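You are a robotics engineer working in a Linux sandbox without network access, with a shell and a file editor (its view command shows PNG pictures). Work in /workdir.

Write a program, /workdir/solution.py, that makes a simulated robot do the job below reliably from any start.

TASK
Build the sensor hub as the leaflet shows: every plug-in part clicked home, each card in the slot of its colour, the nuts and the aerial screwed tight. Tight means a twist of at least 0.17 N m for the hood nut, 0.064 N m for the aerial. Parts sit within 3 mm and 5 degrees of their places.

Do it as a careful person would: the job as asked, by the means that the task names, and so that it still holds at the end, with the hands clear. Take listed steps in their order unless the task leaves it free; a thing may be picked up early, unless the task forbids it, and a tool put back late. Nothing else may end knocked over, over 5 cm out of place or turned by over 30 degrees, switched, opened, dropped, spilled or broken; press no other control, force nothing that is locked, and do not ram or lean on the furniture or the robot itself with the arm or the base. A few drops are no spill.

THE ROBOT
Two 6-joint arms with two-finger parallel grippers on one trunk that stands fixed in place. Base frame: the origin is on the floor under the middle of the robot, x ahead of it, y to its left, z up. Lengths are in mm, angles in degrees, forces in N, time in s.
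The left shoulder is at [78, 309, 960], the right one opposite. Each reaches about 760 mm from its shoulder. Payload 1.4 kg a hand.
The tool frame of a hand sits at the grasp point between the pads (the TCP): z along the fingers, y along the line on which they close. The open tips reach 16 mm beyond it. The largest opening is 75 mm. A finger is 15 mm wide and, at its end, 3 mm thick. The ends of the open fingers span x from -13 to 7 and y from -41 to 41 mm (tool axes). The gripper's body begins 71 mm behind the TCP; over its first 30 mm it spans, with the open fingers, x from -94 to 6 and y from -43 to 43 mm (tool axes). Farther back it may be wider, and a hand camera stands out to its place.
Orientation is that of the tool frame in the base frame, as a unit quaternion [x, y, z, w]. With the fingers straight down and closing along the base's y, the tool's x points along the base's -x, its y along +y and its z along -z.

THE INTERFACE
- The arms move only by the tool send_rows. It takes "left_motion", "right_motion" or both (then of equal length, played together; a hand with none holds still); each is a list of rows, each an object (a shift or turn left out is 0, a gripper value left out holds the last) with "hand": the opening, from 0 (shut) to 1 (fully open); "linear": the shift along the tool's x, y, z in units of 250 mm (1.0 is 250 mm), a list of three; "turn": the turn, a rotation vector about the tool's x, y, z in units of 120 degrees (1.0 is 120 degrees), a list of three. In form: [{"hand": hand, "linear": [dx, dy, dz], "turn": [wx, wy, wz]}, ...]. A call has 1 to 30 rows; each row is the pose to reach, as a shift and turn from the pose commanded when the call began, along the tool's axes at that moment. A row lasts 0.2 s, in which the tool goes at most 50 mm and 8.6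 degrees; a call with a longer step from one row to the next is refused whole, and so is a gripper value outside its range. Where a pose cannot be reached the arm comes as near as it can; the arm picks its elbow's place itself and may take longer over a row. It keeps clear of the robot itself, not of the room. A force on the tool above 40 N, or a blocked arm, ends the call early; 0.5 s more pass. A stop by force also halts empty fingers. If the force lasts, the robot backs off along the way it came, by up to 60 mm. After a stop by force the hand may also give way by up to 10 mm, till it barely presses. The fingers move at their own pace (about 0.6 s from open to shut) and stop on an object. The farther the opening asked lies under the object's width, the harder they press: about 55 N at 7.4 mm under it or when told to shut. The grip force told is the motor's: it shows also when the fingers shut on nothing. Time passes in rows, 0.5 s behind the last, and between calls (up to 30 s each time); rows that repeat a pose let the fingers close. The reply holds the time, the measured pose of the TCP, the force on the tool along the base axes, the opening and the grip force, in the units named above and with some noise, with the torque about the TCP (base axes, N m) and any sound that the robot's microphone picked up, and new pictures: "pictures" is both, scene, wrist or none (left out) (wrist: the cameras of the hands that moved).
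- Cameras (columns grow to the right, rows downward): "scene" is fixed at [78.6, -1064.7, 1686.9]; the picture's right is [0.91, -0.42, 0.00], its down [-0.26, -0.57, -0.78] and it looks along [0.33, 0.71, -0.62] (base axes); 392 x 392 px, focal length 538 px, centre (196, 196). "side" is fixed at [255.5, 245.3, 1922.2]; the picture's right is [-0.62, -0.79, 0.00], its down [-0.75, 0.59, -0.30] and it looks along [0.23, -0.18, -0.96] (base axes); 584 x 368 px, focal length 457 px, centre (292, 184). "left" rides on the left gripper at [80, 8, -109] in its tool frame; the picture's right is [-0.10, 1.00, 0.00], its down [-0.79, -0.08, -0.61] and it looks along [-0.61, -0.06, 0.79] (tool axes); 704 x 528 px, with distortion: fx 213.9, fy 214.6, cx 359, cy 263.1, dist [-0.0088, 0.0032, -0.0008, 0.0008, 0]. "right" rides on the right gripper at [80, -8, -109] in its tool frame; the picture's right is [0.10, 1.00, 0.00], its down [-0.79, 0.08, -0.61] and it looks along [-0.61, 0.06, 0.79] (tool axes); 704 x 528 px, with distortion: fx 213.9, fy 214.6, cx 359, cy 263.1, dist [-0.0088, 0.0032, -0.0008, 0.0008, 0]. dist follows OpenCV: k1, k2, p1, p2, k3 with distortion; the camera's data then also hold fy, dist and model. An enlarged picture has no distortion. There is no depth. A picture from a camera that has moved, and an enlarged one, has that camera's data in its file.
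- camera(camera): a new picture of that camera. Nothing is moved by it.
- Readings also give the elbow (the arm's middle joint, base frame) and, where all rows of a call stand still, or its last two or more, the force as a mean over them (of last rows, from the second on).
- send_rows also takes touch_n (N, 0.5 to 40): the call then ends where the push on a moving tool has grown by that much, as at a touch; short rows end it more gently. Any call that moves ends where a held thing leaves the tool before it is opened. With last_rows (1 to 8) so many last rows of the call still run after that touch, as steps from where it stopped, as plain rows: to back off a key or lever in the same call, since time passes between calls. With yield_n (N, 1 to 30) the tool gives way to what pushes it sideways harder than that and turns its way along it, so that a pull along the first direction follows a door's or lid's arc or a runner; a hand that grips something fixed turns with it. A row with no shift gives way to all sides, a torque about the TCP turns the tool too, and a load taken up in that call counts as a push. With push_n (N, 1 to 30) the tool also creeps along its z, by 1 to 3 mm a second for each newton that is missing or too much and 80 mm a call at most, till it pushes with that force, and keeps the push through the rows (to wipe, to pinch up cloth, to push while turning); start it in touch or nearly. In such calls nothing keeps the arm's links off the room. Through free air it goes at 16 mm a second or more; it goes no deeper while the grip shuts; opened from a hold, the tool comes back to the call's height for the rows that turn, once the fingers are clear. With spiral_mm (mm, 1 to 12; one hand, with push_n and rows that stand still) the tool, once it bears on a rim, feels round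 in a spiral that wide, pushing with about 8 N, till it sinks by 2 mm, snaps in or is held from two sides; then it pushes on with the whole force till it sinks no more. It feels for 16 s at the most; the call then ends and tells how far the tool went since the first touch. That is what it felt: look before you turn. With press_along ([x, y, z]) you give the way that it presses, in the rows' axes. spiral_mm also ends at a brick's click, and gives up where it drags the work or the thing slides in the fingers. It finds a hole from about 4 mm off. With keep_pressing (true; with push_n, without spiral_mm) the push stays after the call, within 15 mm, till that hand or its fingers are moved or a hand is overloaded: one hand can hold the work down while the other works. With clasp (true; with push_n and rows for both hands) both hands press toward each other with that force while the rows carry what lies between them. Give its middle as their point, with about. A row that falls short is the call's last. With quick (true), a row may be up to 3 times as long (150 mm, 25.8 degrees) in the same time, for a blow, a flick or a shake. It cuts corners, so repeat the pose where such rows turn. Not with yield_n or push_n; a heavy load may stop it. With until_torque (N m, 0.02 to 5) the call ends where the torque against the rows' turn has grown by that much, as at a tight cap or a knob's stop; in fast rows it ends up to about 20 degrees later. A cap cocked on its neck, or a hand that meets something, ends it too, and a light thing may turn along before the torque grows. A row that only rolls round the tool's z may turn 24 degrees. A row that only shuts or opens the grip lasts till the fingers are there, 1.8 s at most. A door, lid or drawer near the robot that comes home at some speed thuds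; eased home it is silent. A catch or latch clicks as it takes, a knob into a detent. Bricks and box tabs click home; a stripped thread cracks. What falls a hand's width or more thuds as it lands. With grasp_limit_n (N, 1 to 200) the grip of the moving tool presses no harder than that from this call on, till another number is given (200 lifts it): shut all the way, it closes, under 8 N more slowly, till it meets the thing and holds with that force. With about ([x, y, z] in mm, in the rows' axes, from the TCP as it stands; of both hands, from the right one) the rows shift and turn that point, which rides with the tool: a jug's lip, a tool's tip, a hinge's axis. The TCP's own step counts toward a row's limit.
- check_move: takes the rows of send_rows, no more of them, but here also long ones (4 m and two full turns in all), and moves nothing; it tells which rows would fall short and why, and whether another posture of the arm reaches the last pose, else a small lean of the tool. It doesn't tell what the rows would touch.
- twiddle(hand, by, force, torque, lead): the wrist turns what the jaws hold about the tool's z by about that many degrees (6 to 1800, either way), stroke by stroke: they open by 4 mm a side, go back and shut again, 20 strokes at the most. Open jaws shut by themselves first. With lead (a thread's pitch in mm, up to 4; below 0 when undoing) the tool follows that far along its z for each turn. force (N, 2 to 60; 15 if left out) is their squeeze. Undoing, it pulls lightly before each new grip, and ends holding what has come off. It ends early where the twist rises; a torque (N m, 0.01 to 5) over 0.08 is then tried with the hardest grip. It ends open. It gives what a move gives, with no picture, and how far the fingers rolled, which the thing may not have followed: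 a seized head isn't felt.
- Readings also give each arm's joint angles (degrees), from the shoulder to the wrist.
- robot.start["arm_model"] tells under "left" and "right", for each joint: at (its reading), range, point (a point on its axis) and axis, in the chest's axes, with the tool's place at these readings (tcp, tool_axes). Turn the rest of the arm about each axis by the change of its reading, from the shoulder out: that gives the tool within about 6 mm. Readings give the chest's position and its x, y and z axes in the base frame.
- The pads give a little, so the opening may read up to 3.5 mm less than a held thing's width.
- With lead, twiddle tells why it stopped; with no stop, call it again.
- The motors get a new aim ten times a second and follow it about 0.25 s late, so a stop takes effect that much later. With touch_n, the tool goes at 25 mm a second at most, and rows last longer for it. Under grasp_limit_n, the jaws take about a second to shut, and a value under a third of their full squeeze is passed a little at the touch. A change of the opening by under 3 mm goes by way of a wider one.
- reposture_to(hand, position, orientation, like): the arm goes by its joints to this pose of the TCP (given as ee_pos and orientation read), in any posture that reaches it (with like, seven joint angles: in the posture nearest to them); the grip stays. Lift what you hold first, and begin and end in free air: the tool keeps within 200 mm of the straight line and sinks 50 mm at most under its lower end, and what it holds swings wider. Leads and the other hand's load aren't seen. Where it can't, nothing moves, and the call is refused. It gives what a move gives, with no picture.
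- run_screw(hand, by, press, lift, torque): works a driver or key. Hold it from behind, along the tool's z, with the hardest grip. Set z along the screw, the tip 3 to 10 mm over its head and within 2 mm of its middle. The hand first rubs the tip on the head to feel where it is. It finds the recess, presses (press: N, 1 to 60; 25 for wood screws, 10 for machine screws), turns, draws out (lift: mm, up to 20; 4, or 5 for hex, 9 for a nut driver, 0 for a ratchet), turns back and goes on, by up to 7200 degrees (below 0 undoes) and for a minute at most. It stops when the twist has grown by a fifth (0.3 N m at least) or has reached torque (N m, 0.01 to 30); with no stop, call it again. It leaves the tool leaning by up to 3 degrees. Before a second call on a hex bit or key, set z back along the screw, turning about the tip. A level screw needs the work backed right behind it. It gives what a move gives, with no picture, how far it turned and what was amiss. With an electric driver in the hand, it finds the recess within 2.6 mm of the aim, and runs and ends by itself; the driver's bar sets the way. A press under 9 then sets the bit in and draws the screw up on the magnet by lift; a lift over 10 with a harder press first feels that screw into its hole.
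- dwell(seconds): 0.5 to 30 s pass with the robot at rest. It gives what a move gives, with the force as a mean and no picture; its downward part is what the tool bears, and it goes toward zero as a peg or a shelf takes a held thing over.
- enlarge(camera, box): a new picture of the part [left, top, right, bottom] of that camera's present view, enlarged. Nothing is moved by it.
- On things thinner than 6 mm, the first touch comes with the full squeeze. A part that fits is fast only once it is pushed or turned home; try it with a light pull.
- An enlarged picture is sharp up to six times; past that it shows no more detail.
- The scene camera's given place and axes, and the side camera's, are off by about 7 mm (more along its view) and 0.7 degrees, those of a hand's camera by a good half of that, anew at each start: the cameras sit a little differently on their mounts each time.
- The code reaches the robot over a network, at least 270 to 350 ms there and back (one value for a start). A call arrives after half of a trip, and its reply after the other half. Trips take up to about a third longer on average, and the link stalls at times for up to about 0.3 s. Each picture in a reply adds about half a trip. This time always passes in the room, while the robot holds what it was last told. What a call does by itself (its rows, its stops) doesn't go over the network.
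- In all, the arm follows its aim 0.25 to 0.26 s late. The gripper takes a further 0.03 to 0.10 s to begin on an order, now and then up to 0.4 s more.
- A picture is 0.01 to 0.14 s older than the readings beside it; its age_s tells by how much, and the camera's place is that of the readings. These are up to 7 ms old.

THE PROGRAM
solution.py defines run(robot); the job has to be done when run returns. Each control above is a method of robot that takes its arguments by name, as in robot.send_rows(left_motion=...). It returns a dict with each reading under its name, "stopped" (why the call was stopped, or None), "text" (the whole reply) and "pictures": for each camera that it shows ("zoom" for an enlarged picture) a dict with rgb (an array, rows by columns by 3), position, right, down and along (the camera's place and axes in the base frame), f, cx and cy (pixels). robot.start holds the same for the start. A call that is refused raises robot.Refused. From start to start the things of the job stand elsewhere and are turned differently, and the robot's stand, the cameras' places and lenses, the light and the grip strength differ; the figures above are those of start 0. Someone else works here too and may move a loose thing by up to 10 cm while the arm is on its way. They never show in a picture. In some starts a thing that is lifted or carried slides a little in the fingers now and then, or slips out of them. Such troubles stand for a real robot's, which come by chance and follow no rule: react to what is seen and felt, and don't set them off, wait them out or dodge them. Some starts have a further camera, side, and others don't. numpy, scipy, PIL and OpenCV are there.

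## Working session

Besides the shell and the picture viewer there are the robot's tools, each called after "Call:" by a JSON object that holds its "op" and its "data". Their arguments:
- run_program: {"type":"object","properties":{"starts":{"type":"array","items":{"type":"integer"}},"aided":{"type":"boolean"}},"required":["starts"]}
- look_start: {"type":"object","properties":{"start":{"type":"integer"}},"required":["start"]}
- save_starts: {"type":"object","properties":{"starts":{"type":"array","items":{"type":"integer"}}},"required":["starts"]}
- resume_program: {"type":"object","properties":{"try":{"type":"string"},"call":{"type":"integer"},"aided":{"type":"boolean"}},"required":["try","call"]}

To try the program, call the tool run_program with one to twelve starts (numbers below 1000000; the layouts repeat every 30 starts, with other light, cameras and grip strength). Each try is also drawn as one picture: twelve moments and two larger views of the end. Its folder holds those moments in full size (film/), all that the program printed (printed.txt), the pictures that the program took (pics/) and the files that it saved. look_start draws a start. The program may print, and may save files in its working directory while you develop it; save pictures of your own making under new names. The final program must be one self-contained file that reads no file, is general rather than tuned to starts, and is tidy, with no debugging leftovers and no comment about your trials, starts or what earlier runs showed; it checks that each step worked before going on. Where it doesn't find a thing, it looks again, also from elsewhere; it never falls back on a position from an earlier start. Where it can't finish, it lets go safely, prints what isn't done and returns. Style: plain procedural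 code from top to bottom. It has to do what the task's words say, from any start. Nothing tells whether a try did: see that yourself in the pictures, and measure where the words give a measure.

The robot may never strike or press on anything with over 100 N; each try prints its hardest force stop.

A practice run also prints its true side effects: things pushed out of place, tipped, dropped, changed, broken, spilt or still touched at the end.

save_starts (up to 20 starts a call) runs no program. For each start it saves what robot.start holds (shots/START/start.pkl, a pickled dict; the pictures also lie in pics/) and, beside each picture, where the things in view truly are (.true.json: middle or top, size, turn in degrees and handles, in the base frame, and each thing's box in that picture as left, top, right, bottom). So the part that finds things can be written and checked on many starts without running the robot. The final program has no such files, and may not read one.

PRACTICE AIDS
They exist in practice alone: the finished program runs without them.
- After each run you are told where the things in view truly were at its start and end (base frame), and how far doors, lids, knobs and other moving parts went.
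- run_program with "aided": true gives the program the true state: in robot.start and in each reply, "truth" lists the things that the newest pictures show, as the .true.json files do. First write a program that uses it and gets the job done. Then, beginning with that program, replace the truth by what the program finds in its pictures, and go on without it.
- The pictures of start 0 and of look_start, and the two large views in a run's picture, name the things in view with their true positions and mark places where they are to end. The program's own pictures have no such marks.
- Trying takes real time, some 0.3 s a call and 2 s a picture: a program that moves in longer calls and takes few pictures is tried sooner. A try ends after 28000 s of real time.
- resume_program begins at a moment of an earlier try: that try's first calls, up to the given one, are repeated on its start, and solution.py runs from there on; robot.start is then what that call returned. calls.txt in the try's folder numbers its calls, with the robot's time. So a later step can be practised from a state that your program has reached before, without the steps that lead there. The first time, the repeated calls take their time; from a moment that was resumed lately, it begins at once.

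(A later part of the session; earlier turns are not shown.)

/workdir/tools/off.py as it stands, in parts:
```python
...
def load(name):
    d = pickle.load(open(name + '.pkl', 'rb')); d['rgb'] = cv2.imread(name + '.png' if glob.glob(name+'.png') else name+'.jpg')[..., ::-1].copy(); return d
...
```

```bash
cd /workdir; cat src/i_find.py; cat tools/ev.py; cat m.sh
```

```text
# ---------------------------------------------------------------- finding the things

# Per material: the range of hue (degrees), of saturation, and of brightness against the table's.
LOOKS = {'pcb': (135, 175, 0.3, 1, 0.1, 3), 'hood': (195, 235, 0.3, 1, 0.1, 3), 'gold': (33, 58, 0.45, 1, 0.35, 3),
         'blue': (200, 235, 0.4, 1, 0.25, 3), 'yellow': (33, 62, 0.27, 1, 0.45, 3), 'red': (-18, 10, 0.25, 1, 0.25, 3),
         'orange': (11, 36, 0.45, 1, 0.35, 3), 'purple': (-105, -60, 0.25, 1, 0.2, 3), 'green': (100, 148, 0.28, 1, 0.25, 3),
         'cream': (25, 70, 0.11, 0.45, 0.55, 3), 'black': (-180, 360, 0, 0.45, 0, 0.6)}
MAIN = {'board': 'pcb', 'hood': 'hood', 'relay': 'orange', 'fuse': 'purple', 'terminal': 'green', 'flex': 'cream',
        'aerial': 'black', 'nut': 'black', **{colour: colour for colour in CARDS}}
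BIG = ('chassis', 'board', 'hood')
RAISED = {'board': 5, 'aerial': 3}
WIDE = (152, 0, 566, 310.5)
SURVEY = [(480, 50, 960, -15, 24), (330, 50, 975, -20, 2), (350, 260, 975, -5, -2), (530, 270, 960, -5, 22),
          (500, 470, 960, 10, 20), (350, 490, 975, 15, 1)]
SECOND_SURVEY = [(430, -40, 980, -50, 15), (300, 130, 960, 30, -10), (330, 400, 960, -40, -5), (560, 130, 920, 10, 35),
                 (580, 380, 920, -25, 35), (330, 600, 960, -10, 0)]
GRID = np.stack(np.meshgrid(np.arange(150, 950, 4.0), np.arange(-800, 800, 4.0), [TABLE], indexing='ij'), -1)[:, :, 0]


def resting_poses(kind):
    """The ways in which a thing can rest on the table, upright first."""
    turns = [turn(0, 0, 0)]
    if kind in CARDS:
        turns += [turn(0, side * angle, 0) for angle in (81, 62, 40, 100, 135) for side in (-1, 1)] + [turn(180, 0, 0)]
    elif kind in ('nut', 'aerial'):
        turns += [turn(0, 90, 0)]
    elif kind in SOCKETS:
        turns += [turn(0, 90, 0), turn(0, -90, 0), turn(-90, 0, 0), turn(90, 0, 0), turn(180, 0, 0)]
    return [shift(0, 0, TABLE - apply(pose, CORNERS[kind])[:, 2].min()) @ pose @ shift(*-MIDDLES[kind][:2], 0) for pose in turns]


def on_level(picture, pixels, height, view=None):
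    """Where the rays through the pixels meet a level plane."""
    camera = camera_pose(picture['hand'], picture['q']) if view is None else inv(view)
    ray = rays(picture, pixels) @ camera[:3, :3].T
    return camera[:3, 3] + ray * (height - camera[2, 3]) / np.minimum(ray[..., 2:], -0.05)


def pixels_of(picture, points):
    return project(picture, apply(inv(camera_pose(picture['hand'], picture['q'])), points))


def hues(picture):
    """Hue, saturation and brightness, with the table's colour taken as a grey of brightness 1."""
    image = cv2.GaussianBlur(np.asarray(picture['rgb'], np.float32), (0, 0), 0.8)
    spots = pixels_of(picture, GRID[55:150:2, 90:330:2])
    inside = in_frame(picture, spots)
    table = np.median(sample(image, spots)[inside] if inside.sum() > 20 else image.reshape(-1, 3), 0)
    return cv2.cvtColor(image / table.astype(np.float32), cv2.COLOR_RGB2HSV)


def blobs(colours, material):
    """The convex hulls of the patches that have a material's colour."""
    low, high, pale, deep, dark, light = LOOKS[material]
    hue, saturation, brightness = np.moveaxis(colours, -1, 0)
    mask = ((hue - low) % 360 < high - low) & (saturation >= pale) & (saturation <= deep) & (brightness > dark) & (brightness < light)
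    mask = cv2.morphologyEx(mask.astype(np.uint8), cv2.MORPH_OPEN, np.ones((2, 2), np.uint8))
    mask = cv2.morphologyEx(mask, cv2.MORPH_CLOSE, np.ones((3, 3), np.uint8))
    return [cv2.convexHull(c).astype(np.float32)[:, 0] for c in cv2.findContours(mask, cv2.RETR_EXTERNAL, cv2.CHAIN_APPROX_SIMPLE)[0]
            if cv2.contourArea(c) > 12]


def centroid(polygon):
    moments = cv2.moments(polygon)
    return vec(moments['m10'], moments['m01']) / max(moments['m00'], 1e-6)


def stands_free(colours, hull):
    """Whether mostly bare table lies round a patch."""
    middle = centroid(hull)
    ring = np.concatenate([np.linspace(a, b, int(norm(a - b) / 2) + 1) for a, b in zip(hull, np.roll(hull, 1, 0))])
    _, saturation, brightness = sample(colours, (ring + 6 * unit(ring - middle))[None])[0].T
    return ((saturation < 0.1) & (brightness > 0.6)).mean() > 0.4


def covering(picture, view, points, pose, hull):
    """Shifts a pose on its level till its points' outline lies on a patch. Gives how well they overlap, and the pose."""
    height, width = picture['rgb'].shape[:2]
    border, area = np.float32([(0, 0), (width, 0), (width, height), (0, height)]), cv2.contourArea(hull)
    middle = apply(pose, points.mean(0))
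    target = on_level(picture, centroid(hull), middle[2], view)
    pose = shift(*target - middle) @ pose
    for _ in range(3):
        drawn = cv2.convexHull(project(picture, apply(view @ pose, points)).astype(np.float32))
        shown, part = cv2.intersectConvexConvex(drawn, border)
        if shown < 0.6 * cv2.contourArea(drawn) or not 0.3 < shown / area < 3:
            return -1 * (not 0.15 < shown / area < 6), pose
        pose = shift(*target - on_level(picture, centroid(part), middle[2], view)) @ pose
    common = cv2.intersectConvexConvex(part, hull)[0]
    return common / (area + shown - common), pose


def silhouette_poses(picture, kind, hull):
    """The resting poses in which a thing's main colour best covers a patch."""
    points = np.concatenate([body['points'] for body in SHAPES[kind] if MATERIALS[body['material']] == MAIN[kind]])
    view, options = inv(camera_pose(picture['hand'], picture['q'])), []
    for number, rest in enumerate(resting_poses(kind)):
        rest = shift(0, 0, RAISED.get(kind, 0)) @ rest
        if covering(picture, view, points, rest, hull)[0] >= 0:
            yaws = range(0, 1 if kind in ('nut', 'aerial') and number == 0 else 360, 12)
            ranked = [covering(picture, view, points, turn(0, 0, yaw) @ rest, hull) for yaw in yaws]
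            peaks = maximum_filter1d([overlap for overlap, _ in ranked], 5, mode='wrap')
            options += [(overlap + 0.15 * (number == 0 and kind not in CARDS), overlap, pose)
                        for (overlap, pose), peak in zip(ranked, peaks) if overlap == peak > 0.55]
    options = [option[1:] for option in sorted(options, key=lambda option: -option[0])[:12]]
    if kind in CARDS:
        for step in (12, 12, 8, 8, 4, 4):
            tips = [shift(*MIDDLES[kind]) @ turn(*step * way) @ shift(*-MIDDLES[kind]) for way in np.vstack([np.eye(3), -np.eye(3)])]
            options = [max([option] + [covering(picture, view, points, option[1] @ tip, hull) for tip in tips], key=first) for option in options]
    return [pose for _, pose in options]


def standoff_poses(picture, colours):
    """The chassis's poses that put most of its brass standoffs on brass-coloured spots."""
    spots = np.array([on_level(picture, centroid(hull), TABLE + PLATE + 5)[:2] @ (1, 1j) for hull in blobs(colours, 'gold')
                      if cv2.contourArea(hull) < 500])
    pattern, options = np.array(STANDOFFS) @ (1, 1j), []
    for (a, b), (c, d) in itertools.product(itertools.combinations(spots, 2), itertools.permutations(pattern, 2)):
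        if abs(c - d) > 100 and abs(abs(a - b) / abs(c - d) - 1) < 0.12:
            rate = (b - a) / (d - c)
            misses = np.abs((a + rate * (pattern - c))[:, None] - spots).min(1)
            middle = a - rate * c
            options.append((np.clip(misses, 0, 12).sum(), upright(middle.real, middle.imag, TABLE, np.degrees(np.angle(rate)))))
    best = [pose for miss, pose in sorted(options, key=first)[:1] if miss < 42]
    return best + [pose @ turn(0, 0, 180) for pose in best]


def slot_poses(picture, colours):
    """The board's poses that put its blue, yellow and red slots on a row of patches of these colours."""
    spots = [[on_level(picture, centroid(hull), TABLE + 14)[:2] @ (1, 1j) for hull in blobs(colours, colour)
              if cv2.contourArea(hull) > 200] for colour in CARDS]
    rows = [(abs(abs(red - blue) - 56) + abs(blue + red - 2 * yellow), (blue + yellow + red) / 3, red - blue)
            for blue, yellow, red in itertools.product(*spots)]
    return [upright(middle.real, middle.imag, TABLE + 12, np.degrees(np.angle(way)) + extra) @ inv(shift(*PLACES['yellow'][0], 0))
            for miss, middle, way in sorted(rows, key=first)[:1] if miss < 25 for extra in (0, -8, 8)]


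def looseness(kind):
    """How far a thing that rests somewhere may be from one of its resting poses."""
    return vec(10, 10, 4, 10, 10, 10) if kind in CARDS + ('board',) else vec(10, 10, 2, 2, 2, 10) if kind == 'aerial' \
        else vec(10, 10, 0.4, 0.3, 0.3, 10)


def best_match(picture, thing, poses):
    """Fits a thing to a picture from each of the poses. Gives the best fit's score, its pose as seen, and where it began."""
    kind, others, fits = thing['kind'], scenery(picture, thing), [(0, None, None)]
    camera, rates = linearised(lambda: camera_pose(picture['hand'], picture['q']), SLOTS[picture['hand']])
    doubt = np.sqrt(np.diag(rates @ WORLD['spread'] @ rates.T))
    slack = np.hypot(looseness(kind), vec(0, 0, 3 + doubt[:3].max(), *[1.5 + doubt[3:].max()] * 2, 0))
    for pose in poses:
        axes, guess = np.kron(np.eye(2), pose[:3, :3]), inv(camera) @ pose
        search = (20 if kind in BIG else 8) * picture['f'] / guess[2, 3]
        seen, share, _, _ = fit(picture, SHAPES[kind], guess, axes.T @ np.diag(slack ** 2) @ axes, others, search)
        fits.append((support(picture, SHAPES[kind], seen, others) * (share > 0.6), seen, pose))
    return max(fits, key=first)


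def recognise(picture, thing, poses):
    """Adopts the best of the fits from these poses, if it is a good one. A plug or nut is tried standing first."""
    kind = thing['kind']
    standing = [pose for pose in poses if lean_of(pose) < 1 or kind in CARDS]
    score, seen, rest = best_match(picture, thing, standing)
    if score < 12 and len(standing) < len(poses) and 'bench' in WORLD:
        lying = best_match(picture, thing, [pose for pose in poses if lean_of(pose) >= 1])
        score, seen, rest = lying if lying[0] > 1.5 * max(score, 10) else (score, seen, rest)
    if score < 8:
        return False
    if thing['found']:
        return register(picture, thing, 0.6, 40, seen)
    pose = camera_pose(picture['hand'], picture['q']) @ seen
    middle = apply(pose, MIDDLES[kind])
    if kind not in CARDS + ('board',):
        pose = upright(*middle, yaw_of(pose @ inv(rest))) @ shift(*-apply(rest, MIDDLES[kind])) @ rest
    level = middle[2] + TABLE + RAISED.get(kind, 0) - apply(pose, CORNERS[kind])[:, 2].min()
    pose = shift(*on_level(picture, pixels_of(picture, middle), level) - middle) @ pose
    if any(norm(apply(pose, MIDDLES[kind]) - place_of(other)) < 20 for other in things_of(kind) if other['found']):
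        return False
    set_pose(thing, pose, looseness(kind) * (3, 3, 1, 1, 1, 1))
    thing['found'] = register(picture, thing, 0.6, 30, seen)
    return thing['found']


def corners_of(thing):
    return apply(pose_of(thing), CORNERS[thing['kind']])


def big_poses(picture, colours, kind):
    if kind == 'chassis':
        return standoff_poses(picture, colours)
    hulls = sorted(blobs(colours, MAIN[kind]), key=cv2.contourArea)[-2:]
    return slot_poses(picture, colours) * (kind == 'board') + [pose for hull in hulls for pose in silhouette_poses(picture, kind, hull)[:4]]


def shows_bare(picture, colours, thing):
    """Whether a picture shows nothing but bare table where a thing should be."""
    pixels = pixels_of(picture, place_of(thing) + 7 * np.array(list(itertools.product((-1, 0, 1), repeat=3))))
    _, saturation, brightness = sample(colours, pixels[None])[0].T
    return (in_frame(picture, pixels) & (saturation < 0.08) & (np.abs(brightness - 1) < 0.25)).all()


def discover(hand):
    """Looks over what the hand's camera sees, and takes a closer look at whatever may be a missing thing."""
    picture = enlarged(hand, WIDE)
    colours = hues(picture)
    for thing in sorted(things_of(*BIG), key=lambda thing: not thing['found']):
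        if not thing['found'] or (in_frame(picture, pixels_of(picture, corners_of(thing))).mean() > 0.7
                                  and not register(picture, thing, 0.65, 30) and not thing['hand']):
            recognise(picture, thing, big_poses(picture, colours, thing['kind']))
    if the('chassis')['found']:
        WORLD.setdefault('back', place_of(the('chassis'))[0] + 240)
    for thing in known():
        if thing['kind'] not in BIG and not thing['home'] and not thing['hand'] and shows_bare(picture, colours, thing):
            lose(thing)
    for kind in [kind for kind in MAIN if kind not in BIG]:
        for hull in blobs(colours, MAIN[kind]):
            missing = [thing for thing in things_of(kind) if not thing['found']]
            place = on_level(picture, centroid(hull), TABLE + (6 if kind in CARDS + ('flex',) else MIDDLES[kind][2]))
            if (missing and place[0] < WORLD.get('back', 750) and in_frame(picture, hull).all() and stands_free(colours, hull)
                    and all(norm((place_of(other) - place)[:2]) > 14 for other in known() if other['kind'] not in BIG)
                    and np.isinf(cast(picture, scenery(picture), centroid(hull)[None])[0][0])
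                    and (poses := silhouette_poses(picture, kind, hull))
                    and not recognise(snap(hand, apply(poses[0], CORNERS[kind]), 15), missing[0], poses)):
                WORLD['suspects'].append((kind, place))
    return picture


def confirm(hand, thing):
    """Takes a close look at a loose thing, to see that it is still there and which way round. Else it counts as lost."""
    picture, pose, middle = snap(hand, corners_of(thing), 18), pose_of(thing), shift(*MIDDLES[thing['kind']])
    score, seen, _ = best_match(picture, thing, [pose])
    if thing['kind'] not in SYMMETRY:
        rival, turned, other = best_match(picture, thing, [pose @ middle @ turn(0, 0, 180) @ inv(middle)])
        if rival > max(1.05 * score + 2, 8):
            set_pose(thing, other, looseness(thing['kind']))
            score, seen = rival, turned
    if score > 5 and not register(picture, thing, 0.55, 25, seen):
        loosen(thing, looseness(thing['kind']))
        score *= register(picture, thing, 0.55, 40, seen)
    if score <= 5:
        lose(thing)
    return thing['found']


def lose(thing):
    WORLD['suspects'].append((thing['kind'], place_of(thing)))
    if thing['hand']:
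        ARMS[thing['hand']].update(held=None, sag=np.zeros(6))
    thing.update(found=False, hand=None, home=False)


def survey(done, views=SURVEY):
    """Looks over the bench from one place after another, until done() holds. Gives the pictures."""
    pictures = []
    for hand, side in SIDE.items():
        for number, (x, y, z, yaw, tilt) in enumerate(views):
            if ARMS[hand]['held'] is None and not done():
                travel(hand, shift(x, side * y, z) @ pointing(side * yaw, tilt), 25 if number == 2 else 75)
                if number in (1, 2):
                    find_fingers(hand)
                pictures.append(discover(hand))
    return pictures


def look_round(kinds, done):
    """Looks from two sides at the places where things of these kinds were last seen or may have been glimpsed."""
    suspects, visited = [place for kind, place in WORLD['suspects'][::-1] if kind in kinds], []
    WORLD['suspects'] = [suspect for suspect in WORLD['suspects'] if suspect[0] not in kinds]
    for place in suspects:
        if len(visited) < 4 and all(norm((place - other)[:2]) > 60 for other in visited):
            visited.append(place)
            hand = 'left' if place[1] > 0 else 'right'
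            outward = np.degrees(np.arctan2(*(place - shoulder(hand)[:3, 3])[1::-1]))
            for aside in (-35, 35):
                pose = None if done() or ARMS[hand]['held'] else viewpoint(hand, vec(*place[:2], TABLE), 290, 25, outward + aside)
                if pose is not None:
                    travel(hand, pose, 75)
                    discover(hand)


def search(kind):
    """Looks for a loose thing of a kind, from more and more places. Tells whether one is known then."""
    def done():
        return any(thing['found'] and not thing['home'] for thing in things_of(kind))
    for views in ([], SURVEY, SECOND_SURVEY):
        survey(done, views)
        look_round([kind], done)
    return done()


# ---------------------------------------------------------------- room on the bench

def cells_of(points):
    cells = np.rint((points[..., :2] - GRID[0, 0, :2]) / 4).astype(int)
    return np.clip(cells[..., 0], 0, GRID.shape[0] - 1), np.clip(cells[..., 1], 0, GRID.shape[1] - 1)


def footprints(outlines):
    """The cells of the grid that lie under any of some sets of points."""
    mask = np.zeros(GRID.shape[:2], np.uint8)
    for points in outlines:
        cv2.fillConvexPoly(mask, cv2.convexHull(np.stack(cells_of(points)[::-1], 1).astype(np.int32)), 1)
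    return mask > 0


def distance_from(mask):
    return 4 * cv2.distanceTransform((~mask).astype(np.uint8), cv2.DIST_L2, 5)


def map_table(pictures):
    """Finds the cells of the grid where the bench would be bare, were all parts taken away."""
    bare, busy = np.zeros((2,) + GRID.shape[:2])
    for picture in pictures:
        colours, pixels = hues(picture), pixels_of(picture, GRID)
        light = cv2.GaussianBlur(np.log(colours[..., 2] + 0.05), (0, 0), 0.8)
        edges = cv2.morphologyEx(light, cv2.MORPH_GRADIENT, np.ones((3, 3), np.uint8))
        odd = cv2.dilate(((edges > 0.09) | (colours[..., 1] > 0.15) | (colours[..., 2] < 0.5)).astype(np.uint8), np.ones((3, 3), np.uint8))
        hidden = np.zeros(odd.shape, np.uint8)
        for shape, pose in scenery(picture):
            for body in shape:
                corners = apply(pose, body['points'])
                if corners[:, 2].min() > 5:
                    cv2.fillConvexPoly(hidden, cv2.convexHull(project(picture, corners).astype(np.int32)), 1)
        seen = in_frame(picture, pixels) & (sample(cv2.dilate(hidden, np.ones((19, 19), np.uint8)), pixels) == 0)
        bare += seen & (sample(odd, pixels) == 0)
        busy += seen & (sample(odd, pixels) > 0)
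    parts = distance_from(footprints(corners_of(thing) for thing in known() if thing['kind'] not in RAISED))
    hub = distance_from(footprints(corners_of(thing) for thing in known() if thing['kind'] in ('chassis', 'hood')))
    free = (bare > 1.5 * busy) | ((parts < 35) & (busy == 0)) | (hub < 10)
    _, labels, sizes, _ = cv2.connectedComponentsWithStats((~free).astype(np.uint8))
    free |= (sizes[labels, cv2.CC_STAT_AREA] < 70) & (parts < 45)
    for thing in known():
        if thing['kind'] in RAISED:
            free &= distance_from(footprints([corners_of(thing)])) > (12 if thing['kind'] == 'board' else 28)
    labels = cv2.connectedComponents((distance_from(~free) > 6).astype(np.uint8), connectivity=4)[1]
    WORLD['bench'] = distance_from(labels == np.bincount(labels[(hub < 100) & (labels > 0)]).argmax()) < 6
# ev.py run... : one compact line of events per run
import sys,re,glob
for a in sys.argv[1:]:
  for run in sorted(glob.glob('/workdir/runs/'+(a.replace('_','_start') if '_' in a else a+'_start*'))):
    out=[]; 
    for l in open(run+'/log.txt',errors='ignore'):
        m=re.match(r'\[(\d+)\] +(?:t(\d+) +)?(.*)',l)
        if not m:
            if 'Error' in l: out.append('CRASH:'+l.strip()[:60])
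            continue
        n,t,s=m.groups(); w=s.split()
        if not w: continue
        if s.startswith('do_job ====='): out.append(f'\n  [{n}] t{t} {w[2].upper()}')
        elif s.startswith('do_job ->') and 'False' in s: out.append('**NOTDONE**')
        elif w[0]=='pick' and w[1]!='->': out.append(f'{w[2]}:{w[1][0]}{w[3][0]}{w[6][4:]}')
        elif s.startswith('pick -> False'): out[-1]+=f'!{n}'
        elif s.startswith('close_on -> False'): out[-1]+=f'(w{w[4]}/{w[6]})'
        elif w[0]=='put_down': out.append('>')
        elif w[0]=='hand_over' and w[1]=='->': out.append('H' if w[2]=='True' else f'H!{n}')
        elif w[0]=='lose': out.append(f'lose({w[1]})@{n}')
        elif w[0]=='drag' and w[1]=='->': out.append('DRAG'+re.sub(r' +',' ',s[7:]).split(' 7')[0].replace('[ ','[')+']')
        elif w[0]=='line_up' and w[1]=='->' and w[2]=='[]': out.append(f'lineup!{n}')
        elif w[0]=='enter': out.append('E' if w[3]=='True' else f'e!{n}'+re.sub(r' +',' ',s[s.index('['):]).replace('[ ','[').rsplit(' ',3)[0][:16])
        elif w[0]=='push_home': out.append('P' if w[2]=='True' else f'p!{n}')
        elif w[0]=='lies_home': out.append('L' if w[2]=='True' else f'l!{n}')
        elif w[0]=='screw_home' and w[1]=='->': out.append('S' if w[2]=='True' else f's!{n}')
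        elif w[0]=='feel_round': out.append('~')
        elif w[0]=='NOTE': out.append('{'+s[5:]+'}')
        elif w[0]=='>' and ('stopped' in s or 'pop' in s or 'thud' in s or 'crack' in s or 'reach' in s):
            k='force' if 'force' in s else 'left' if 'left the tool' in s else 'pop' if 'pop' in s else 'thud' if 'thud' in s else 'crack' if 'crack' in s else 'reach' if 'reach' in s else 'tq' if 'torque' in s or 'twist' in s else s[2:40]
            out.append(f'<{k}@{n}>')
        elif w[0]=='REFUSED': out.append(f'<REFUSED@{n}>')
        elif s.startswith('CHECKPOINT survey'): out.append(f'surveyed@{n}')
    s=' '.join(out)
    s=re.sub(r'\n  \[\d+\] t\d+ (\w+) \w+:[lr]f-?\d+ (~ )?E [PLS] ?(?=\n|$)',lambda m:' '+m.group(1).lower()+'✓ ',s)
    print(run.split('/')[-1],s)
#!/bin/bash
cd /workdir; cat src/[a-y]_*.py dev/dbg.py "$@" > solution.py; python3 -m py_compile solution.py; date
```

```bash
cd /workdir; cat ana/fric2.py; cat ana/mock.py; cat ana/ins.py; ls ana tools dev; df -h /workdir | tail -1; du -sh runs
```

```text
import sys,re; sys.path.insert(0,'/workdir/tools'); from off import *
exec(HEAD); D=pickle.load(open('/tmp/fric.pkl','rb'))
for d in D:
    pts=lambda q:np.array([apply(chain(d['h'],q),vec(*p))[2] for p in((-44,0,-186),(0,0,0))]+[264*np.cos(np.radians(q[1]))])
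    d['lev']=-np.array([pts(d['q']+.01*e)-pts(d['q']) for e in np.eye(6)])*100*57.3/1000
for j in range(6):
    S=[d for d in D if .35<abs(d['dq'][j]) and (abs(d['dq']).max()<8 or abs(d['dq'][j])>1) and np.sign(d['dq'][j])==np.sign(d['da'][j]) and abs(d['dq']).max()<15]
    s=np.array([np.sign(d['dq'][j]) for d in S]); y=np.array([d['lag'][j] for d in S]); Lv=np.array([d['lev'][j] for d in S])
    b=np.array([d['load']=='board' for d in S]); ho=np.array([d['load']=='hood' for d in S]); keys=sorted({(d['run'],d['h']) for d in S}); K=np.array([[(d['run'],d['h'])==k for k in keys] for d in S])*1.
    g=Lv[:,1] if j>2 else Lv[:,0]
    def go(X,name,show):
        w=np.ones(len(y))
        for _ in range(6): c=np.linalg.lstsq(X*w[:,None],y*w,rcond=None)[0]; r=y-X@c; w=1/np.sqrt(1+(r/.3)**2)
        print(f'  {name} mad {1.48*np.median(abs(r)):.2f}',c[:show].round(2),*( ['sd sag %.2f fric %.2f'%(c[show:show+len(keys)].std(),c[show+len(keys):].std()),'mean',c[show:show+len(keys)].mean().round(2),c[show+len(keys):].mean().round(2)] if len(c)>show else []))
    print('J',j+1,len(S),'lever range',np.percentile(g,[5,95]).round(2))
    go(np.c_[s*0+1,s],'const',2)
    F=np.c_[g,b*Lv[:,1],ho*Lv[:,1],s*abs(g),s*b*abs(Lv[:,1]),s*ho*abs(Lv[:,1])]
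    go(np.c_[F,s*0+1,s],'model',8); go(np.c_[F,K,K*s[:,None]],'+runs',6)
# kinematic dry run of the whole program from a surveyed state: ana/mock.py run...
import sys,time; sys.path.insert(0,'/workdir/tools'); from off import *
exec(src(*sorted(f[9:] for f in glob.glob('/workdir/src/[a-y]_*.py'))))
V='-v' in sys.argv
class Fake:
    Refused=type('Refused',(Exception,),{})
    def __init__(s): s.q={h:ARMS[h]['q'].copy() for h in HANDS}; s.w={h:75 for h in HANDS}; s.t=0; s.n=0; s.pics=0; s.next={}; s.worst=(99,'')
    def reply(s,text=''):
        s.n+=1; s.t+=.85; r={'text':text,'stopped':None}
        for h in HANDS: r.update({h+'_ee_pos':apply(shoulder(h),chain(h,s.q[h])[:3,3]),h+'_joint angles':np.insert(s.q[h],2,0),h+'_grip_width':s.w[h]})
        return r
    def reposture_to(s,**k): return s.reply()
    def twiddle(s,hand,**k): s.t+=60; return s.reply('the twist rose')
    def send_rows(s,**k):
        for h in HANDS:
            rows=k.get(h+'_motion')
            if rows:
                assert len(rows)<=30; n=len(rows); last=np.eye(4)
                for r in rows:
                    P=from_twist(np.r_[np.array(r.get('linear',(0,0,0)))*250,np.array(r.get('turn',(0,0,0)))*120]); d=twist(inv(last)@P); last=P
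                    assert k.get('quick') or norm(d[:3])<=50 and norm(d[3:])<=8.6,d
                    if 'hand' in r: s.w[h]=r['hand']*75 if r['hand']>0 else s.next.get(h,10)
                if 'linear' in rows[0] and not PUSH[0]: s.q[h]=np.clip(ARMS[h]['aim']-ARMS[h]['sag'],LOWEST,HIGHEST)
        s.t+=.2*n; return s.reply('heard: snap' if PUSH[0] else '')
PUSH=[0]; LOG=[]
def say(*a): LOG.append(' '.join(map(str,a))); V and print(f'  {R.t:.0f}',*a)
def snap(hand,p,m=0): R.pics+=1; R.t+=.8; return {}
def register(*a,**k): return True
def confirm(h,t): R.pics+=1; return True
def discover(h):
    R.pics+=1
    for t in THINGS: t['found']='anchor' in t
def survey(done,views=None): return []
def look_round(*a): pass
def wrapf(name,f): 
    g=globals()[name]; globals()[name]=lambda *a,**k: f(g,*a,**k)
def f(g,hand,thing,hold): R.next[hand]=hold['width']-1; r=g(hand,thing,hold); R.next.pop(hand); return r
wrapf('close_on',f)
def f(g,*a): PUSH[0]=1; r=g(*a); PUSH[0]=0; return r
wrapf('push_home',f)
def f(g,hand,pose,*a,**k): r=g(hand,pose,*a,**k); R.q[hand]=np.clip(joints_for(hand,pose),LOWEST,HIGHEST); take_readings(R.reply()); return r
wrapf('bear',f)
def f(g,hand,path,*a,**k): NEXTQ[hand]=path[-1]; ARMS[hand].update(sag=np.zeros(6),friction=np.zeros(6)); return g(hand,path,*a,**k)
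NEXTQ={}
wrapf('leading',f)
def f(g,hand,job): r=turning_range(hand,job); say(f'S{np.ptp(r) if len(r) else 0}'); R.t+=150; return True
wrapf('screw_home',f)
def tl(P): return f"{180-lean_of(P):.0f}"
def f(g,hand,thing,hold):
    P=pose_of(thing)@hold['pose']; say(f"{thing['kind']}:{hand[0]}{hold['use'][0]}{tl(P)}/{hold['width']:.0f}"+(f" at {place_of(thing).round()} open {hold['opening']-hold['width']:.0f} q {joints_for(hand,P).round()}" if V else '')); return g(hand,thing,hold)
wrapf('pick',f)
def f(g,hand,spot): say('>'+(f'{spot[:2,3].round()} {joints_for(hand,spot@inv(own_pose(ARMS[hand]["held"]))).round()}' if V else '')); return g(hand,spot)
wrapf('put_down',f)
def f(g,giver,job):
    r=g(giver,job); say(f"H{'' if r else 'FAIL'}{tl(inv(own_pose(the(job['kind']))))}/{ARMS[OTHER[giver]].get('hold',{}).get('width')}"); return r
wrapf('hand_over',f)
def f(g,way): a=pose_of(the('chassis')); g(way); b=pose_of(the('chassis')); say(f"DRAG{a[:2,3].round()}{yaw_of(a):.0f}>{b[:2,3].round()}{yaw_of(b):.0f}({hub_cost(*b[:2,3],yaw_of(b)):.1f})")
wrapf('drag',f)
def f(g,hand,goal):
    path=g(hand,goal); qs=np.concatenate([np.linspace(a,b,8) for a,b in zip([ARMS[hand]['q']]+path,path)]); cloud=np.concatenate([obstacles(),arm_points(OTHER[hand])]); L=load_of(hand)
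    gap=min(clearance(L,tool_pose(hand,q),cloud,10) for q in qs[::2]) if '-c' in sys.argv else 9
    if gap<2: say(f'!route{gap:.0f}')
    return path
wrapf('route',f)
def f(g,*a,**k): r=g(*a,**k); r is None and say('!noview'); return r
wrapf('viewpoint',f)
for run in [a for a in sys.argv[1:] if a[0]!='-']:
    run=run.replace('_','_start'); w,a,t,_=pickle.load(open(sorted(glob.glob(f'/workdir/runs/{run}/ck_[rs][eu]*.pkl'))[0],'rb'))
    WORLD.clear(); WORLD.update(w,kept=[]); ARMS.update(a); THINGS[:]=t; LOG.clear(); t0=time.time()
    for h in HANDS: ARMS[h].update(q=joints_for(h,PARKED[h]),synced=False,width=75,friction=FRICTION)
    for j in JOBS: j['done']=False
    R=WORLD['robot']=Fake(); place_chassis()
    for job in JOBS:
        do_job(job)
        if not job['done']: say('NOT:'+job['kind']+('' if all('anchor' in t for t in things_of(job['kind'])) else '(unseen)'))
        if not job['done'] and job['kind'] in BIG: ARMS['left']['held']=None; set_pose(the(job['kind']),goal_of(job),np.zeros(6),home=True)
    print(run,f'cpu {time.time()-t0:.0f} time {R.t:.0f} calls {R.n} pics {R.pics}',' '.join(LOG) if not V else '')
import sys,re; sys.path.insert(0,'/workdir/tools'); from off import *
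rows=[]
for run in sorted(glob.glob(f'/workdir/runs/{sys.argv[1]}_start*')):
    C=pickle.load(open(run+'/calls.pkl','rb')); L=open(run+'/log.txt',errors='ignore').read().split('\n'); ref=[int(l[1:l.index(']')]) for l in L if 'REFUSED' in l]
    def P(n,h):
        n-=1+sum(r<=n for r in ref)
        while h+'_ee_pos' not in C[n][2]: n-=1
        r=C[n][2]; R=Rot.from_quat(r[h+'_orientation']).as_matrix(); return np.array(r[h+'_ee_pos'])+R[:,2]*22,R
    for l in L:
        m=re.match(r'\[(\d+)\] +t\d+ +(.*)',l)
        if not m: continue
        n,w=int(m.group(1)),m.group(2).split()
        if w[0]=='pick' and w[1]!='->': tag=w[4]+w[6]
        if w[0]=='line_up' and w[1]!='->': h,kind,seq=w[1],w[2],[]
        if w[0]=='bear' and 'seq' in dir(): seq.append(['b',n,''])
        if w[0]=='enter': seq.append(['e' if w[3]=='False' else 'E',n,m.group(2)[m.group(2).index('[')+1:].split()[:3]]); seq[:]=[s for i,s in enumerate(seq) if not(s[0]=='b' and i+1<len(seq) and seq[i+1][1]==s[1])]
        if w[0] in('push_home','lies_home'):
            seq.append(['P' if w[2]=='True' else 'p',n,m.group(2)[m.group(2).index('[')+1:].split()[:3]])
            if w[2]=='True':
                p,R=P(n,h); x=R[:,0].copy(); x[2]=0; x/=np.linalg.norm(x); A=np.array([x,np.cross([0,0,1],x),[0,0,1]])
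                rows.append((kind,f"{kind} {run[-2:]} {h[0]}{tag} "+' '.join(f"{k}({','.join(f'{v:.1f}' for v in A@(P(i,h)[0]-p))})" for k,i,e in seq[:-1])+' est '+','.join(seq[-1][2])))
for k,s in sorted(rows): print(s)
ana:
aer.py
aer2.py
aer3.py
body.py
cal1.py
cal16.pkl
cal2.py
cal3.py
cal4.pkl
cal4.py
cal7.pkl
cal8.pkl
crops.py
drydbg.py
faces.py
find1.py
find2.py
flex.py
fr.py
fr2.py
fr3.py
fr4.py
fric.py
fric2.py
ins.py
m1.py
maps.py
mock.py
parts1.pkl
parts1.py
parts2.py
reach.py
rec1.py
replay.py
slot.py
why.py

dev:
d_vision_old.py
dbg.py
e1.py
e2.py
e3.py
e4.py
e5.py
e6.py
lib0.py
params.py
t1.py
t2.py
t3.py
t4.py
t5.py
t6.py
t7.py
t8.py
t9.py

tools:
ed.py
ev.py
jl.py
lg.sh
mont.py
off.py
ov.py
qa.py
rv.py
sc.sh
short.py
steps.py
tq.py
/dev/vda        252G  4.9G   77G   7% /
3.4G	runs
```

```bash
cd /workdir; for r in runs/023_start*; do echo $r $(grep -o 'cpu [0-9]*' $r/log.txt | tail -1) calls $(wc -l < $r/calls.txt) pics $(ls $r/p*.jpg | wc -l) $(stat -c %y $r/ck_survey.pkl | cut -c12-19) $(stat -c %y $r/ck_end.pkl | cut -c12-19) $(stat -c %w $r | cut -c12-19); done; python3 tools/ev.py 023 | cut -c1-400
```

```text
runs/023_start120 cpu 142 calls 482 pics 167 21:54:14 22:18:40 21:48:31
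runs/023_start125 cpu 109 calls 471 pics 117 21:53:57 22:16:52 21:49:10
runs/023_start126 cpu 137 calls 500 pics 140 21:53:58 22:17:56 21:49:08
runs/023_start127 cpu 131 calls 477 pics 132 21:52:32 22:17:04 21:47:55
runs/023_start70 cpu 206 calls 485 pics 149 21:52:49 22:19:59 21:47:54
runs/023_start71 cpu 138 calls 273 pics 97 21:54:15 22:09:25 21:49:10
runs/023_start72 cpu 162 calls 483 pics 139 21:52:46 22:20:01 21:47:54
runs/023_start73 cpu 189 calls 399 pics 133 21:53:48 22:16:03 21:48:31
runs/023_start76 cpu 165 calls 503 pics 140 21:52:47 22:22:29 21:47:54
runs/023_start77 cpu 189 calls 520 pics 157 21:54:02 22:22:05 21:49:09
runs/023_start78 cpu 337 calls 443 pics 187 21:53:36 22:21:56 21:48:30
runs/023_start79 cpu 224 calls 379 pics 134 21:54:12 22:17:08 21:48:31
023_start120 surveyed@54 relay:lf0 > fuse:rf0 > flex:lf0 > terminal:rf0 > terminal:lf0 > nut:rf0 > DRAG [402.7 21.1] 
  [170] t357 HOOD hood:rf28 ~ e!198[-1.5 14.3 11.9 ~ e!208[-2.3 14.6 11.9 ~ e!218[2.1 3. 6. 1.7 E L 
  [230] t478 NUT nut:lr44 > nut:lf0 E <left@349> 
  [361] t768 NUT nut:rf0 E 
  [391] t832 AERIAL lose(aerial)@443 lose(aerial)@481
023_start125 surveyed@50 relay:rf0 > relay:lf0 > terminal:rf0 > nut:rf0 > nut:lf0 > DRAG [405.1 1.8]  hood✓ 
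  [177] t362 NUT nut:lf0 E <left@253> 
  [285] t613 NUT nut:rf0 E <left@366> <left@374> <left@381> <left@388> <left@403> <left@411> <left@426> <left@434> <left@441> 
  [447] t956 AERIAL aerial:rf1 E
023_start126 surveyed@54 relay:rf20 > fuse:rf0 > flex:rf0 > lose(flex)@99 flex:rf0 > terminal:lf0 > DRAG [405.2 22.4]  hood✓ 
  [179] t339 NUT nut:lf0 E <left@261> <left@268> <left@276> 
  [282] t558 NUT lose(nut)@282 lose(nut)@285 lose(nut)@288 nut:lr51 > lose(flex)@312 nut:rr20 > nut:rf0 E <left@410> <left@417> <left@424> <left@431> <left@439> <left@446> <left@453> <left@460> <left@467> <left@474> 
  [480] t969 AERIAL aerial:rf1 e!497[-2.4 3.2 5.5
023_start127 surveyed@51 flex:rf0 > terminal:rf0 > DRAG [422.9 21.9] 
  [99] t189 HOOD hood:rf20 ~ e!126[-1.7 1.9 7.8 ~ E L 
  [140] t274 NUT nut:rr0 > nut:lr36 > nut:lf0 E 
  [202] t406 NUT nut:rf0 E <left@298> <left@306> <left@313> <left@320> <left@327> <left@335> <left@342> <left@349> <left@357> <left@364> 
  [370] t756 AERIAL aerial:rf1 E <left@463> <left@470>
023_start70 surveyed@50 relay:rf0 > relay:rf0 > fuse:rf10 > fuse:lf0 > terminal:rf0 > nut:rf0 > DRAG [433.3 -13.4] 
  [160] t317 BOARD relay:lf0 > board:lf36 > board:lf9 ~ e!217[3.4 4.8 6.3 E L  relay✓  relay✓ 
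  [270] t548 RELAY relay:rf10 E p!291 E p!302 E P  fuse✓  fuse✓ 
  [345] t695 FLEX flex:rf0 lose(flex)@348!350 flex:rf36 > flex:lf0 E p!385 > flex:lf0 lose(flex)@396!397 lose(flex)@397 lose(flex)@397 lose(flex)@406 flex:lf0 E <force@439> P 
  [442] t918 FLEX flex:rf0 > flex:rf10 E P 
  [480] t988 FLEX lose(flex)@484
023_start71 surveyed@53 relay:rf0 > flex:rf0 > nut:rf0 > DRAG [423.1 -24.7]  board✓ 
  [145] t293 BLUE blue:lg1 H E P 
  [183] t381 YELLOW yellow:lg10 H ~ e!220[-3.5 -0.3 2.5 E P 
  [232] t489 RED red:lg1 H E P
023_start72 surveyed@50 relay:rf0 > relay:lf0 > flex:lf0 lose(flex)@82!84 terminal:rf10 > terminal:lf0 > nut:rf0 > DRAG [436.3 -18.3]  board✓  relay✓ 
  [204] t415 RELAY relay:lf36 e!222[2.5 4.3 6.8 E P  relay✓ 
  [250] t508 FUSE fuse:rf0 lose(fuse)@253!255 fuse:rf0 E p!273 E p!284 E p!295 E p!306 E P  fuse✓ 
  [338] t698 FLEX flex:rf10 > flex:rf10 E P  flex✓ 
  [397] t824 FLEX flex:rf20 > flex:rf0 E P 
  [433] t892 FLEX flex:lf44!450 flex:rf44 > flex:rf0
023_start73 surveyed@53 red:lg1 > relay:lf36 > relay:rf10 > fuse:rf0 > nut:rf0 > nut:rf0 > DRAG [418.6 -18.7] 
  [160] t315 BOARD red:lg21 > board:lf30 > board:lf9 ~ e!216[3.6 4.3 6.5 E L 
  [229] t465 BLUE blue:lf26!237 blue:lc0(w0.0/32.0)!246 blue:lc20 lose(blue)@248!249 blue:lc0 > blue:lg1 H E P 
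  [307] t622 YELLOW yellow:lf36 lose(yellow)@310!312 yellow:lf37 E P 
  [339] t688 RED red:lg20 H ~ e!375[-1.9 8.7 17.7 ~ e!385[-2.1 -2.5 -1.5 E P
023_start76 surveyed@52 flex:rf0 > terminal:rf0 > nut:rf0 > DRAG [429.1 -10.1]  board✓  relay✓ 
  [167] t338 RELAY relay:lf28 e!185[3.7 2.7 8. e!193[2.8 2.2 7. E P 
  [204] t406 RELAY relay:lf20 e!222[-2.4 -2.3 6.5 - E <send_rows stopped in row 11 (left hand@233> p!233 E p!245 E <force@252> p!255 > relay:rf28 lose(relay)@269!271 relay:rf28!280 relay:rf28 lose(relay)@282!283 relay:rf28 lose(relay)@291!292 relay:rf28 lose(relay)@302!304 <force@305> relay:rf28!316 relay:rf28 lineup!328 > relay:rf20 E p!353 e!361[-2.3 2.7 6.4 0. e!366[-2. 3.6 6.2 1. E p!376 E p!3
  [428] t848 FUSE fuse:rf0 E p!447 E p!458 e!464[-2.8 1.5 3.3 E p!475 E p!485 E p!496 E
023_start77 surveyed@50 relay:rf0 > relay:lf0 > flex:rf0 > terminal:rf0 > nut:lf0 > DRAG [411.3 -0.1] 
  [141] t280 BOARD nut:lf0 > board:lf25 > board:lf0 ~ e!195[1.2 -0.2 5.4 E L 
  [208] t422 BLUE blue:lc0 > blue:lg2 H ~ e!259[-4.6 4.3 3.3 E P 
  [271] t564 YELLOW yellow:lg1 H <reach@307> ~ <reach@309> e!309[-7.5 -3.5 24.9 <reach@311> <reach@315> <reach@317> ~ <reach@319> e!319[-13.4 -7.2 23.1 <REFUSED@320> <reach@327> <reach@329> ~ <REFUSED@330> <reach@331> e!331[0.5 -4.7 19.8 <REFUSED@332> <reach@341> ~ <reach@343> e!343[-0.5 -0.6 19.8 <reach@348> <reach@350> <reach@352> <reach@354> <reach@356> <reach@358> ~ <reach@360> e!360[-7.6 -6.2
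  [465] t898 RED red:lc36 > red:lg0 H <reach@510> <reach@512> <reach@516> ~ <reach@518> e!518[-10.6 -4.5 23.7
023_start78 surveyed@52 relay:lf0 > flex:rf10 lose(flex)@70!72 flex:lf0 > flex:rf0 > DRAG [576. 88.8] DRAG [575.9 88.6] DRAG [575.8 88.5] DRAG [575.8 88.4] DRAG [575.7 88.4] DRAG [575.7 88.4] DRAG [575.7 88.4] DRAG [575.7 88.4] DRAG [575.7 88.3] 
  [139] t357 BOARD board:lr51 > board:lf34 ~ e!192[2. 6.8 7.5 E L 
  [205] t498 RELAY lose(relay)@205 lose(relay)@205 lose(relay)@205 lose(flex)@208 lose(relay)@210 lose(relay)@210 lose(relay)@214 lose(relay)@214 lose(relay)@218 lose(relay)@218 lose(relay)@222 **NOTDONE** 
  [222] t553 RELAY relay:lf36 E <force@238> P  relay✓ 
  [270] t642 FUSE lose(fuse)@270 lose(fuse)@270 lose(fuse)@274 lose(fuse)@274 lose(fuse)@280 lose(fuse)@280 lose(fuse)@289 lose(fuse)@289 lose(fuse)@295 lose(fuse)@295 **NOTDONE** 
  [295] t699 FUSE lose(fuse)@304 lose(fuse)@304 lose(fuse)@310 lose(fuse)@310 lose(fuse)@319 lose(fuse)@319 lose(fuse)@323 lose(fuse)@323 lose(fuse)@327 lose(fuse)@327 **NOTDONE**  flex✓  flex✓ 
  [364] t850 FLEX flex:rf51 lose(flex)@371!371 flex:rf51 lose(flex)@376!379 flex:rf44 e!397[32.4 -33.1 -19. e!404[12. -30.4 -21.7 e!412[-2.7 1.6 3.2 E <send_rows stopped in row 10 (right han@423> p!423 e!432[-3.2 -0. 1.6 E <send_rows stopped in row 10 (right han@443> p!443
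023_start79 surveyed@54 relay:rf10 > fuse:rf0 > flex:lf0 > flex:rf0 > terminal:rf10 > nut:rr20 > <left@135> lose(nut)@137 DRAG [650.5 -77.1] DRAG [650.4 -77.2] DRAG [650.3 -77.3] relay:lf20 > relay:lf0 > DRAG [649.4 -76.6] DRAG [649.3 -76.6] DRAG [649.2 -76.6] DRAG [649.2 -76.7] DRAG [649.2 -76.7] DRAG [649.2 -76.7] 
  [202] t514 BOARD board:lf36 > board:rf8 > board:rf43 E L 
  [262] t641 BLUE blue:lg0 H E P 
  [301] t719 YELLOW yellow:lg1 H E P 
  [339] t798 RED red:lg28 H ~ E P
```

```bash
cd /workdir; export OMP_NUM_THREADS=1 OPENBLAS_NUM_THREADS=1; python3 ana/ins.py 023 | cut -c1-230; python3 - <<'E'
import json,glob
for f in sorted(glob.glob('/workdir/shots/*/pics/*scene.json'))[:20]:
    d=json.load(open(f)); print(f.split('/')[3], d.get('position'), d.get('along'), d.get('f'))
E
```

```text
blue 71 rw56tilt1 E(0.6,-0.4,5.0) est 0.3,-0.3,-1.1
blue 73 rw56tilt1 E(0.3,-0.7,9.6) est 0.8,0.1,-2.1
blue 77 rw56tilt2 b(-3.1,0.3,18.2) e(-5.8,-1.0,2.1) E(0.7,-1.2,5.6) est -0.,-0.2,-0.4
blue 79 rw56tilt0 E(0.7,-1.2,3.9) est 0.6,0.2,-1.8
board 70 lw22tilt9 b(-0.4,3.4,5.9) e(-3.5,5.1,5.7) E(0.0,0.0,0.0) est -0.1,0.2,0.5
board 71 lw39tilt20 E(0.0,0.0,0.0) est 0.7,-0.,1.8
board 72 lw22tilt35 E(0.0,0.0,0.0) est -0.,0.7,0.7
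board 73 lw22tilt9 b(0.1,3.6,6.9) e(-2.9,5.7,7.0) E(0.0,0.0,0.0) est -0.7,0.7,-0.1
board 76 lw22tilt19 E(0.0,0.0,0.0) est -0.7,0.5,0.7
board 77 lw39tilt0 b(-1.9,-3.0,5.9) e(-0.1,-0.0,5.0) E(0.0,0.0,0.0) est 0.6,0.5,0.6
board 78 lw22tilt34 b(-5.7,-0.0,7.3) e(-8.1,0.4,8.0) E(0.0,0.0,0.0) est 0.3,-1.3,1.7
board 79 rw22tilt43 E(0.0,0.0,0.0) est 0.2,-0.,0.2
flex 70 lw12tilt0 E(-2.4,-1.2,4.3) est -1.2,-0.,0.
flex 70 rw12tilt10 E(0.0,0.0,0.0) est 0.1,-0.4,0.8
flex 72 lw24tilt28 E(0.0,0.0,0.0) est -0.5,-1.1,0.6
flex 72 rw12tilt0 E(0.0,0.0,0.0) est 0.2,-0.3,0.4
flex 72 rw12tilt10 E(0.0,0.0,0.0) est 0.2,-0.8,0.3
flex 78 lw12tilt0 E(0.0,0.0,0.0) est 0.1,-1.1,2.7
flex 78 lw24tilt36 E(0.0,0.0,0.0) est 0.1,-0.3,-1.2
fuse 70 lw26tilt20 E(0.0,0.0,0.0) est -0.7,0.1,-0.5
fuse 70 rw10tilt0 E(-1.3,-0.1,1.9) est -0.6,-0.1,0.7
fuse 72 lw26tilt20 E(-0.2,0.2,4.2) est -0.7,0.1,-0.7
fuse 72 rw10tilt0 E(0.2,0.7,0.5) p(0.4,0.5,-0.2) E(-0.7,0.4,3.9) p(-0.1,-0.7,-0.2) E(-0.7,0.5,3.9) p(1.0,-0.1,-0.4) E(0.5,0.8,0.9) p(0.3,0.2,-0.1) E(-0.3,1.3,3.6) est -0.4,-0.6,0.1
hood 20 rw56tilt28 b(-4.0,-4.3,12.0) e(-11.8,-1.9,12.9) b(-4.9,-2.9,12.1) e(-11.8,-3.1,12.9) b(-1.7,-1.3,7.2) e(-1.7,-0.8,6.7) E(0.0,0.0,0.0) est 0.9,0.,0.8
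hood 25 rw56tilt20 E(0.0,0.0,0.0) est -0.5,0.4,1.
hood 26 rw18tilt28 E(0.0,0.0,0.0) est 0.9,-0.3,-0.
hood 27 rw56tilt20 b(2.4,-0.6,10.2) e(0.6,-0.6,9.2) b(0.8,2.1,10.9) E(0.0,0.0,0.0) est -0.3,1.3,-0.2
red 71 rw56tilt1 E(0.3,0.4,3.9) est 0.4,0.2,-0.8
red 73 rw56tilt20 b(-2.4,-1.6,19.5) e(-8.3,-1.6,18.9) b(-0.9,-3.5,19.7) e(2.6,-4.2,0.7) E(-0.0,-0.1,10.8) est 1.5,0.5,-2.3
red 79 rw56tilt28 b(-1.6,-1.4,17.4) E(0.1,-0.7,5.4) est 1.3,0.2,-1.7
relay 70 rw28tilt0 E(-1.5,-0.5,5.1) est -0.2,-0.8,0.4
relay 70 rw28tilt0 E(0.5,0.3,5.4) est -0.2,0.5,1.
relay 70 rw28tilt10 E(1.3,0.2,6.8) p(1.0,-0.4,6.4) E(0.1,1.7,6.2) p(0.1,2.2,6.1) E(0.3,1.3,6.1) est -0.,0.7,-1.9
relay 72 lw15tilt28 E(-1.4,1.8,6.8) est -0.4,-1.,0.
relay 72 lw15tilt36 e(-3.6,1.6,6.2) E(0.7,0.9,5.6) est 0.4,0.8,-0.
relay 72 rw28tilt0 E(-0.8,0.2,5.3) est 0.6,-0.7,-0.1
relay 76 lw15tilt28 e(-2.7,5.6,7.9) e(-2.2,5.5,7.8) E(-2.1,1.6,5.8) est -2.3,0.1,-0.7
relay 76 rw15tilt0 E(-1.1,0.2,5.1) est -0.7,-1.3,-0.
relay 76 rw15tilt20 E(-0.4,0.8,3.9) est -0.1,-1.1,-1.2
relay 78 lw15tilt36 E(0.8,3.0,6.4) est -0.4,1.8,-0.2
relay 78 lw15tilt36 E(0.9,1.5,5.0) est -0.5,0.4,0.8
yellow 71 rw56tilt10 b(-2.6,1.3,19.2) e(-3.6,-0.3,3.1) E(1.4,0.9,5.2) est -0.5,-1.1,-0.5
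yellow 73 lw32tilt37 E(-0.4,-0.1,4.4) est 0.8,-0.2,-0.5
yellow 77 rw56tilt1 E(-1.8,0.9,10.4) est -1.4,-1.7,-2.
yellow 79 rw56tilt1 E(0.1,-1.4,5.8) est 1.4,0.3,-2.2
0 [78.6, -1064.7, 1686.9] [0.327, 0.7114, -0.622] 538.5
1 [68.1, 1270.0, 1600.7] [0.2243, -0.7825, -0.5809] 538.5
10 [424.9, -672.4, 1768.1] [-0.0098, 0.4934, -0.8698] 430.3
11 [668.3, 815.7, 1457.1] [-0.2226, -0.718, -0.6595] 370.1
12 [363.2, 712.8, 1724.9] [0.1135, -0.5547, -0.8243] 344.6
13 [425.9, 777.9, 2041.4] [0.0305, -0.5371, -0.843] 538.5
14 [434.2, -715.7, 1642.2] [0.0471, 0.6795, -0.7322] 475.6
15 [-17.7, -1157.7, 1266.9] [0.3414, 0.8892, -0.3048] 538.5
16 [818.5, -312.3, 1722.3] [-0.3908, 0.3694, -0.8431] 386.8
17 [543.0, 771.1, 1635.2] [-0.1464, -0.5494, -0.8226] 384.8
18 [877.1, -772.9, 1430.4] [-0.3717, 0.7425, -0.5572] 467.6
19 [688.7, -1080.5, 1870.2] [-0.1564, 0.6655, -0.7298] 478.6
2 [439.7, -514.7, 1747.7] [0.0538, 0.4734, -0.8792] 399.4
3 [807.6, 833.7, 1515.1] [-0.2921, -0.6443, -0.7067] 389.1
4 [184.4, 733.5, 1606.1] [0.2074, -0.6223, -0.7548] 383.1
5 [706.5, -644.3, 1550.7] [-0.2315, 0.6306, -0.7408] 434.1
6 [-78.7, 1080.9, 1621.7] [0.4612, -0.703, -0.5414] 538.5
7 [680.0, 900.2, 1970.8] [-0.2701, -0.5283, -0.8049] 433.4
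8 [168.7, -532.6, 1731.5] [0.2938, 0.4102, -0.8634] 394.1
9 [235.0, 998.9, 1519.6] [0.3024, -0.7106, -0.6353] 345.2
```

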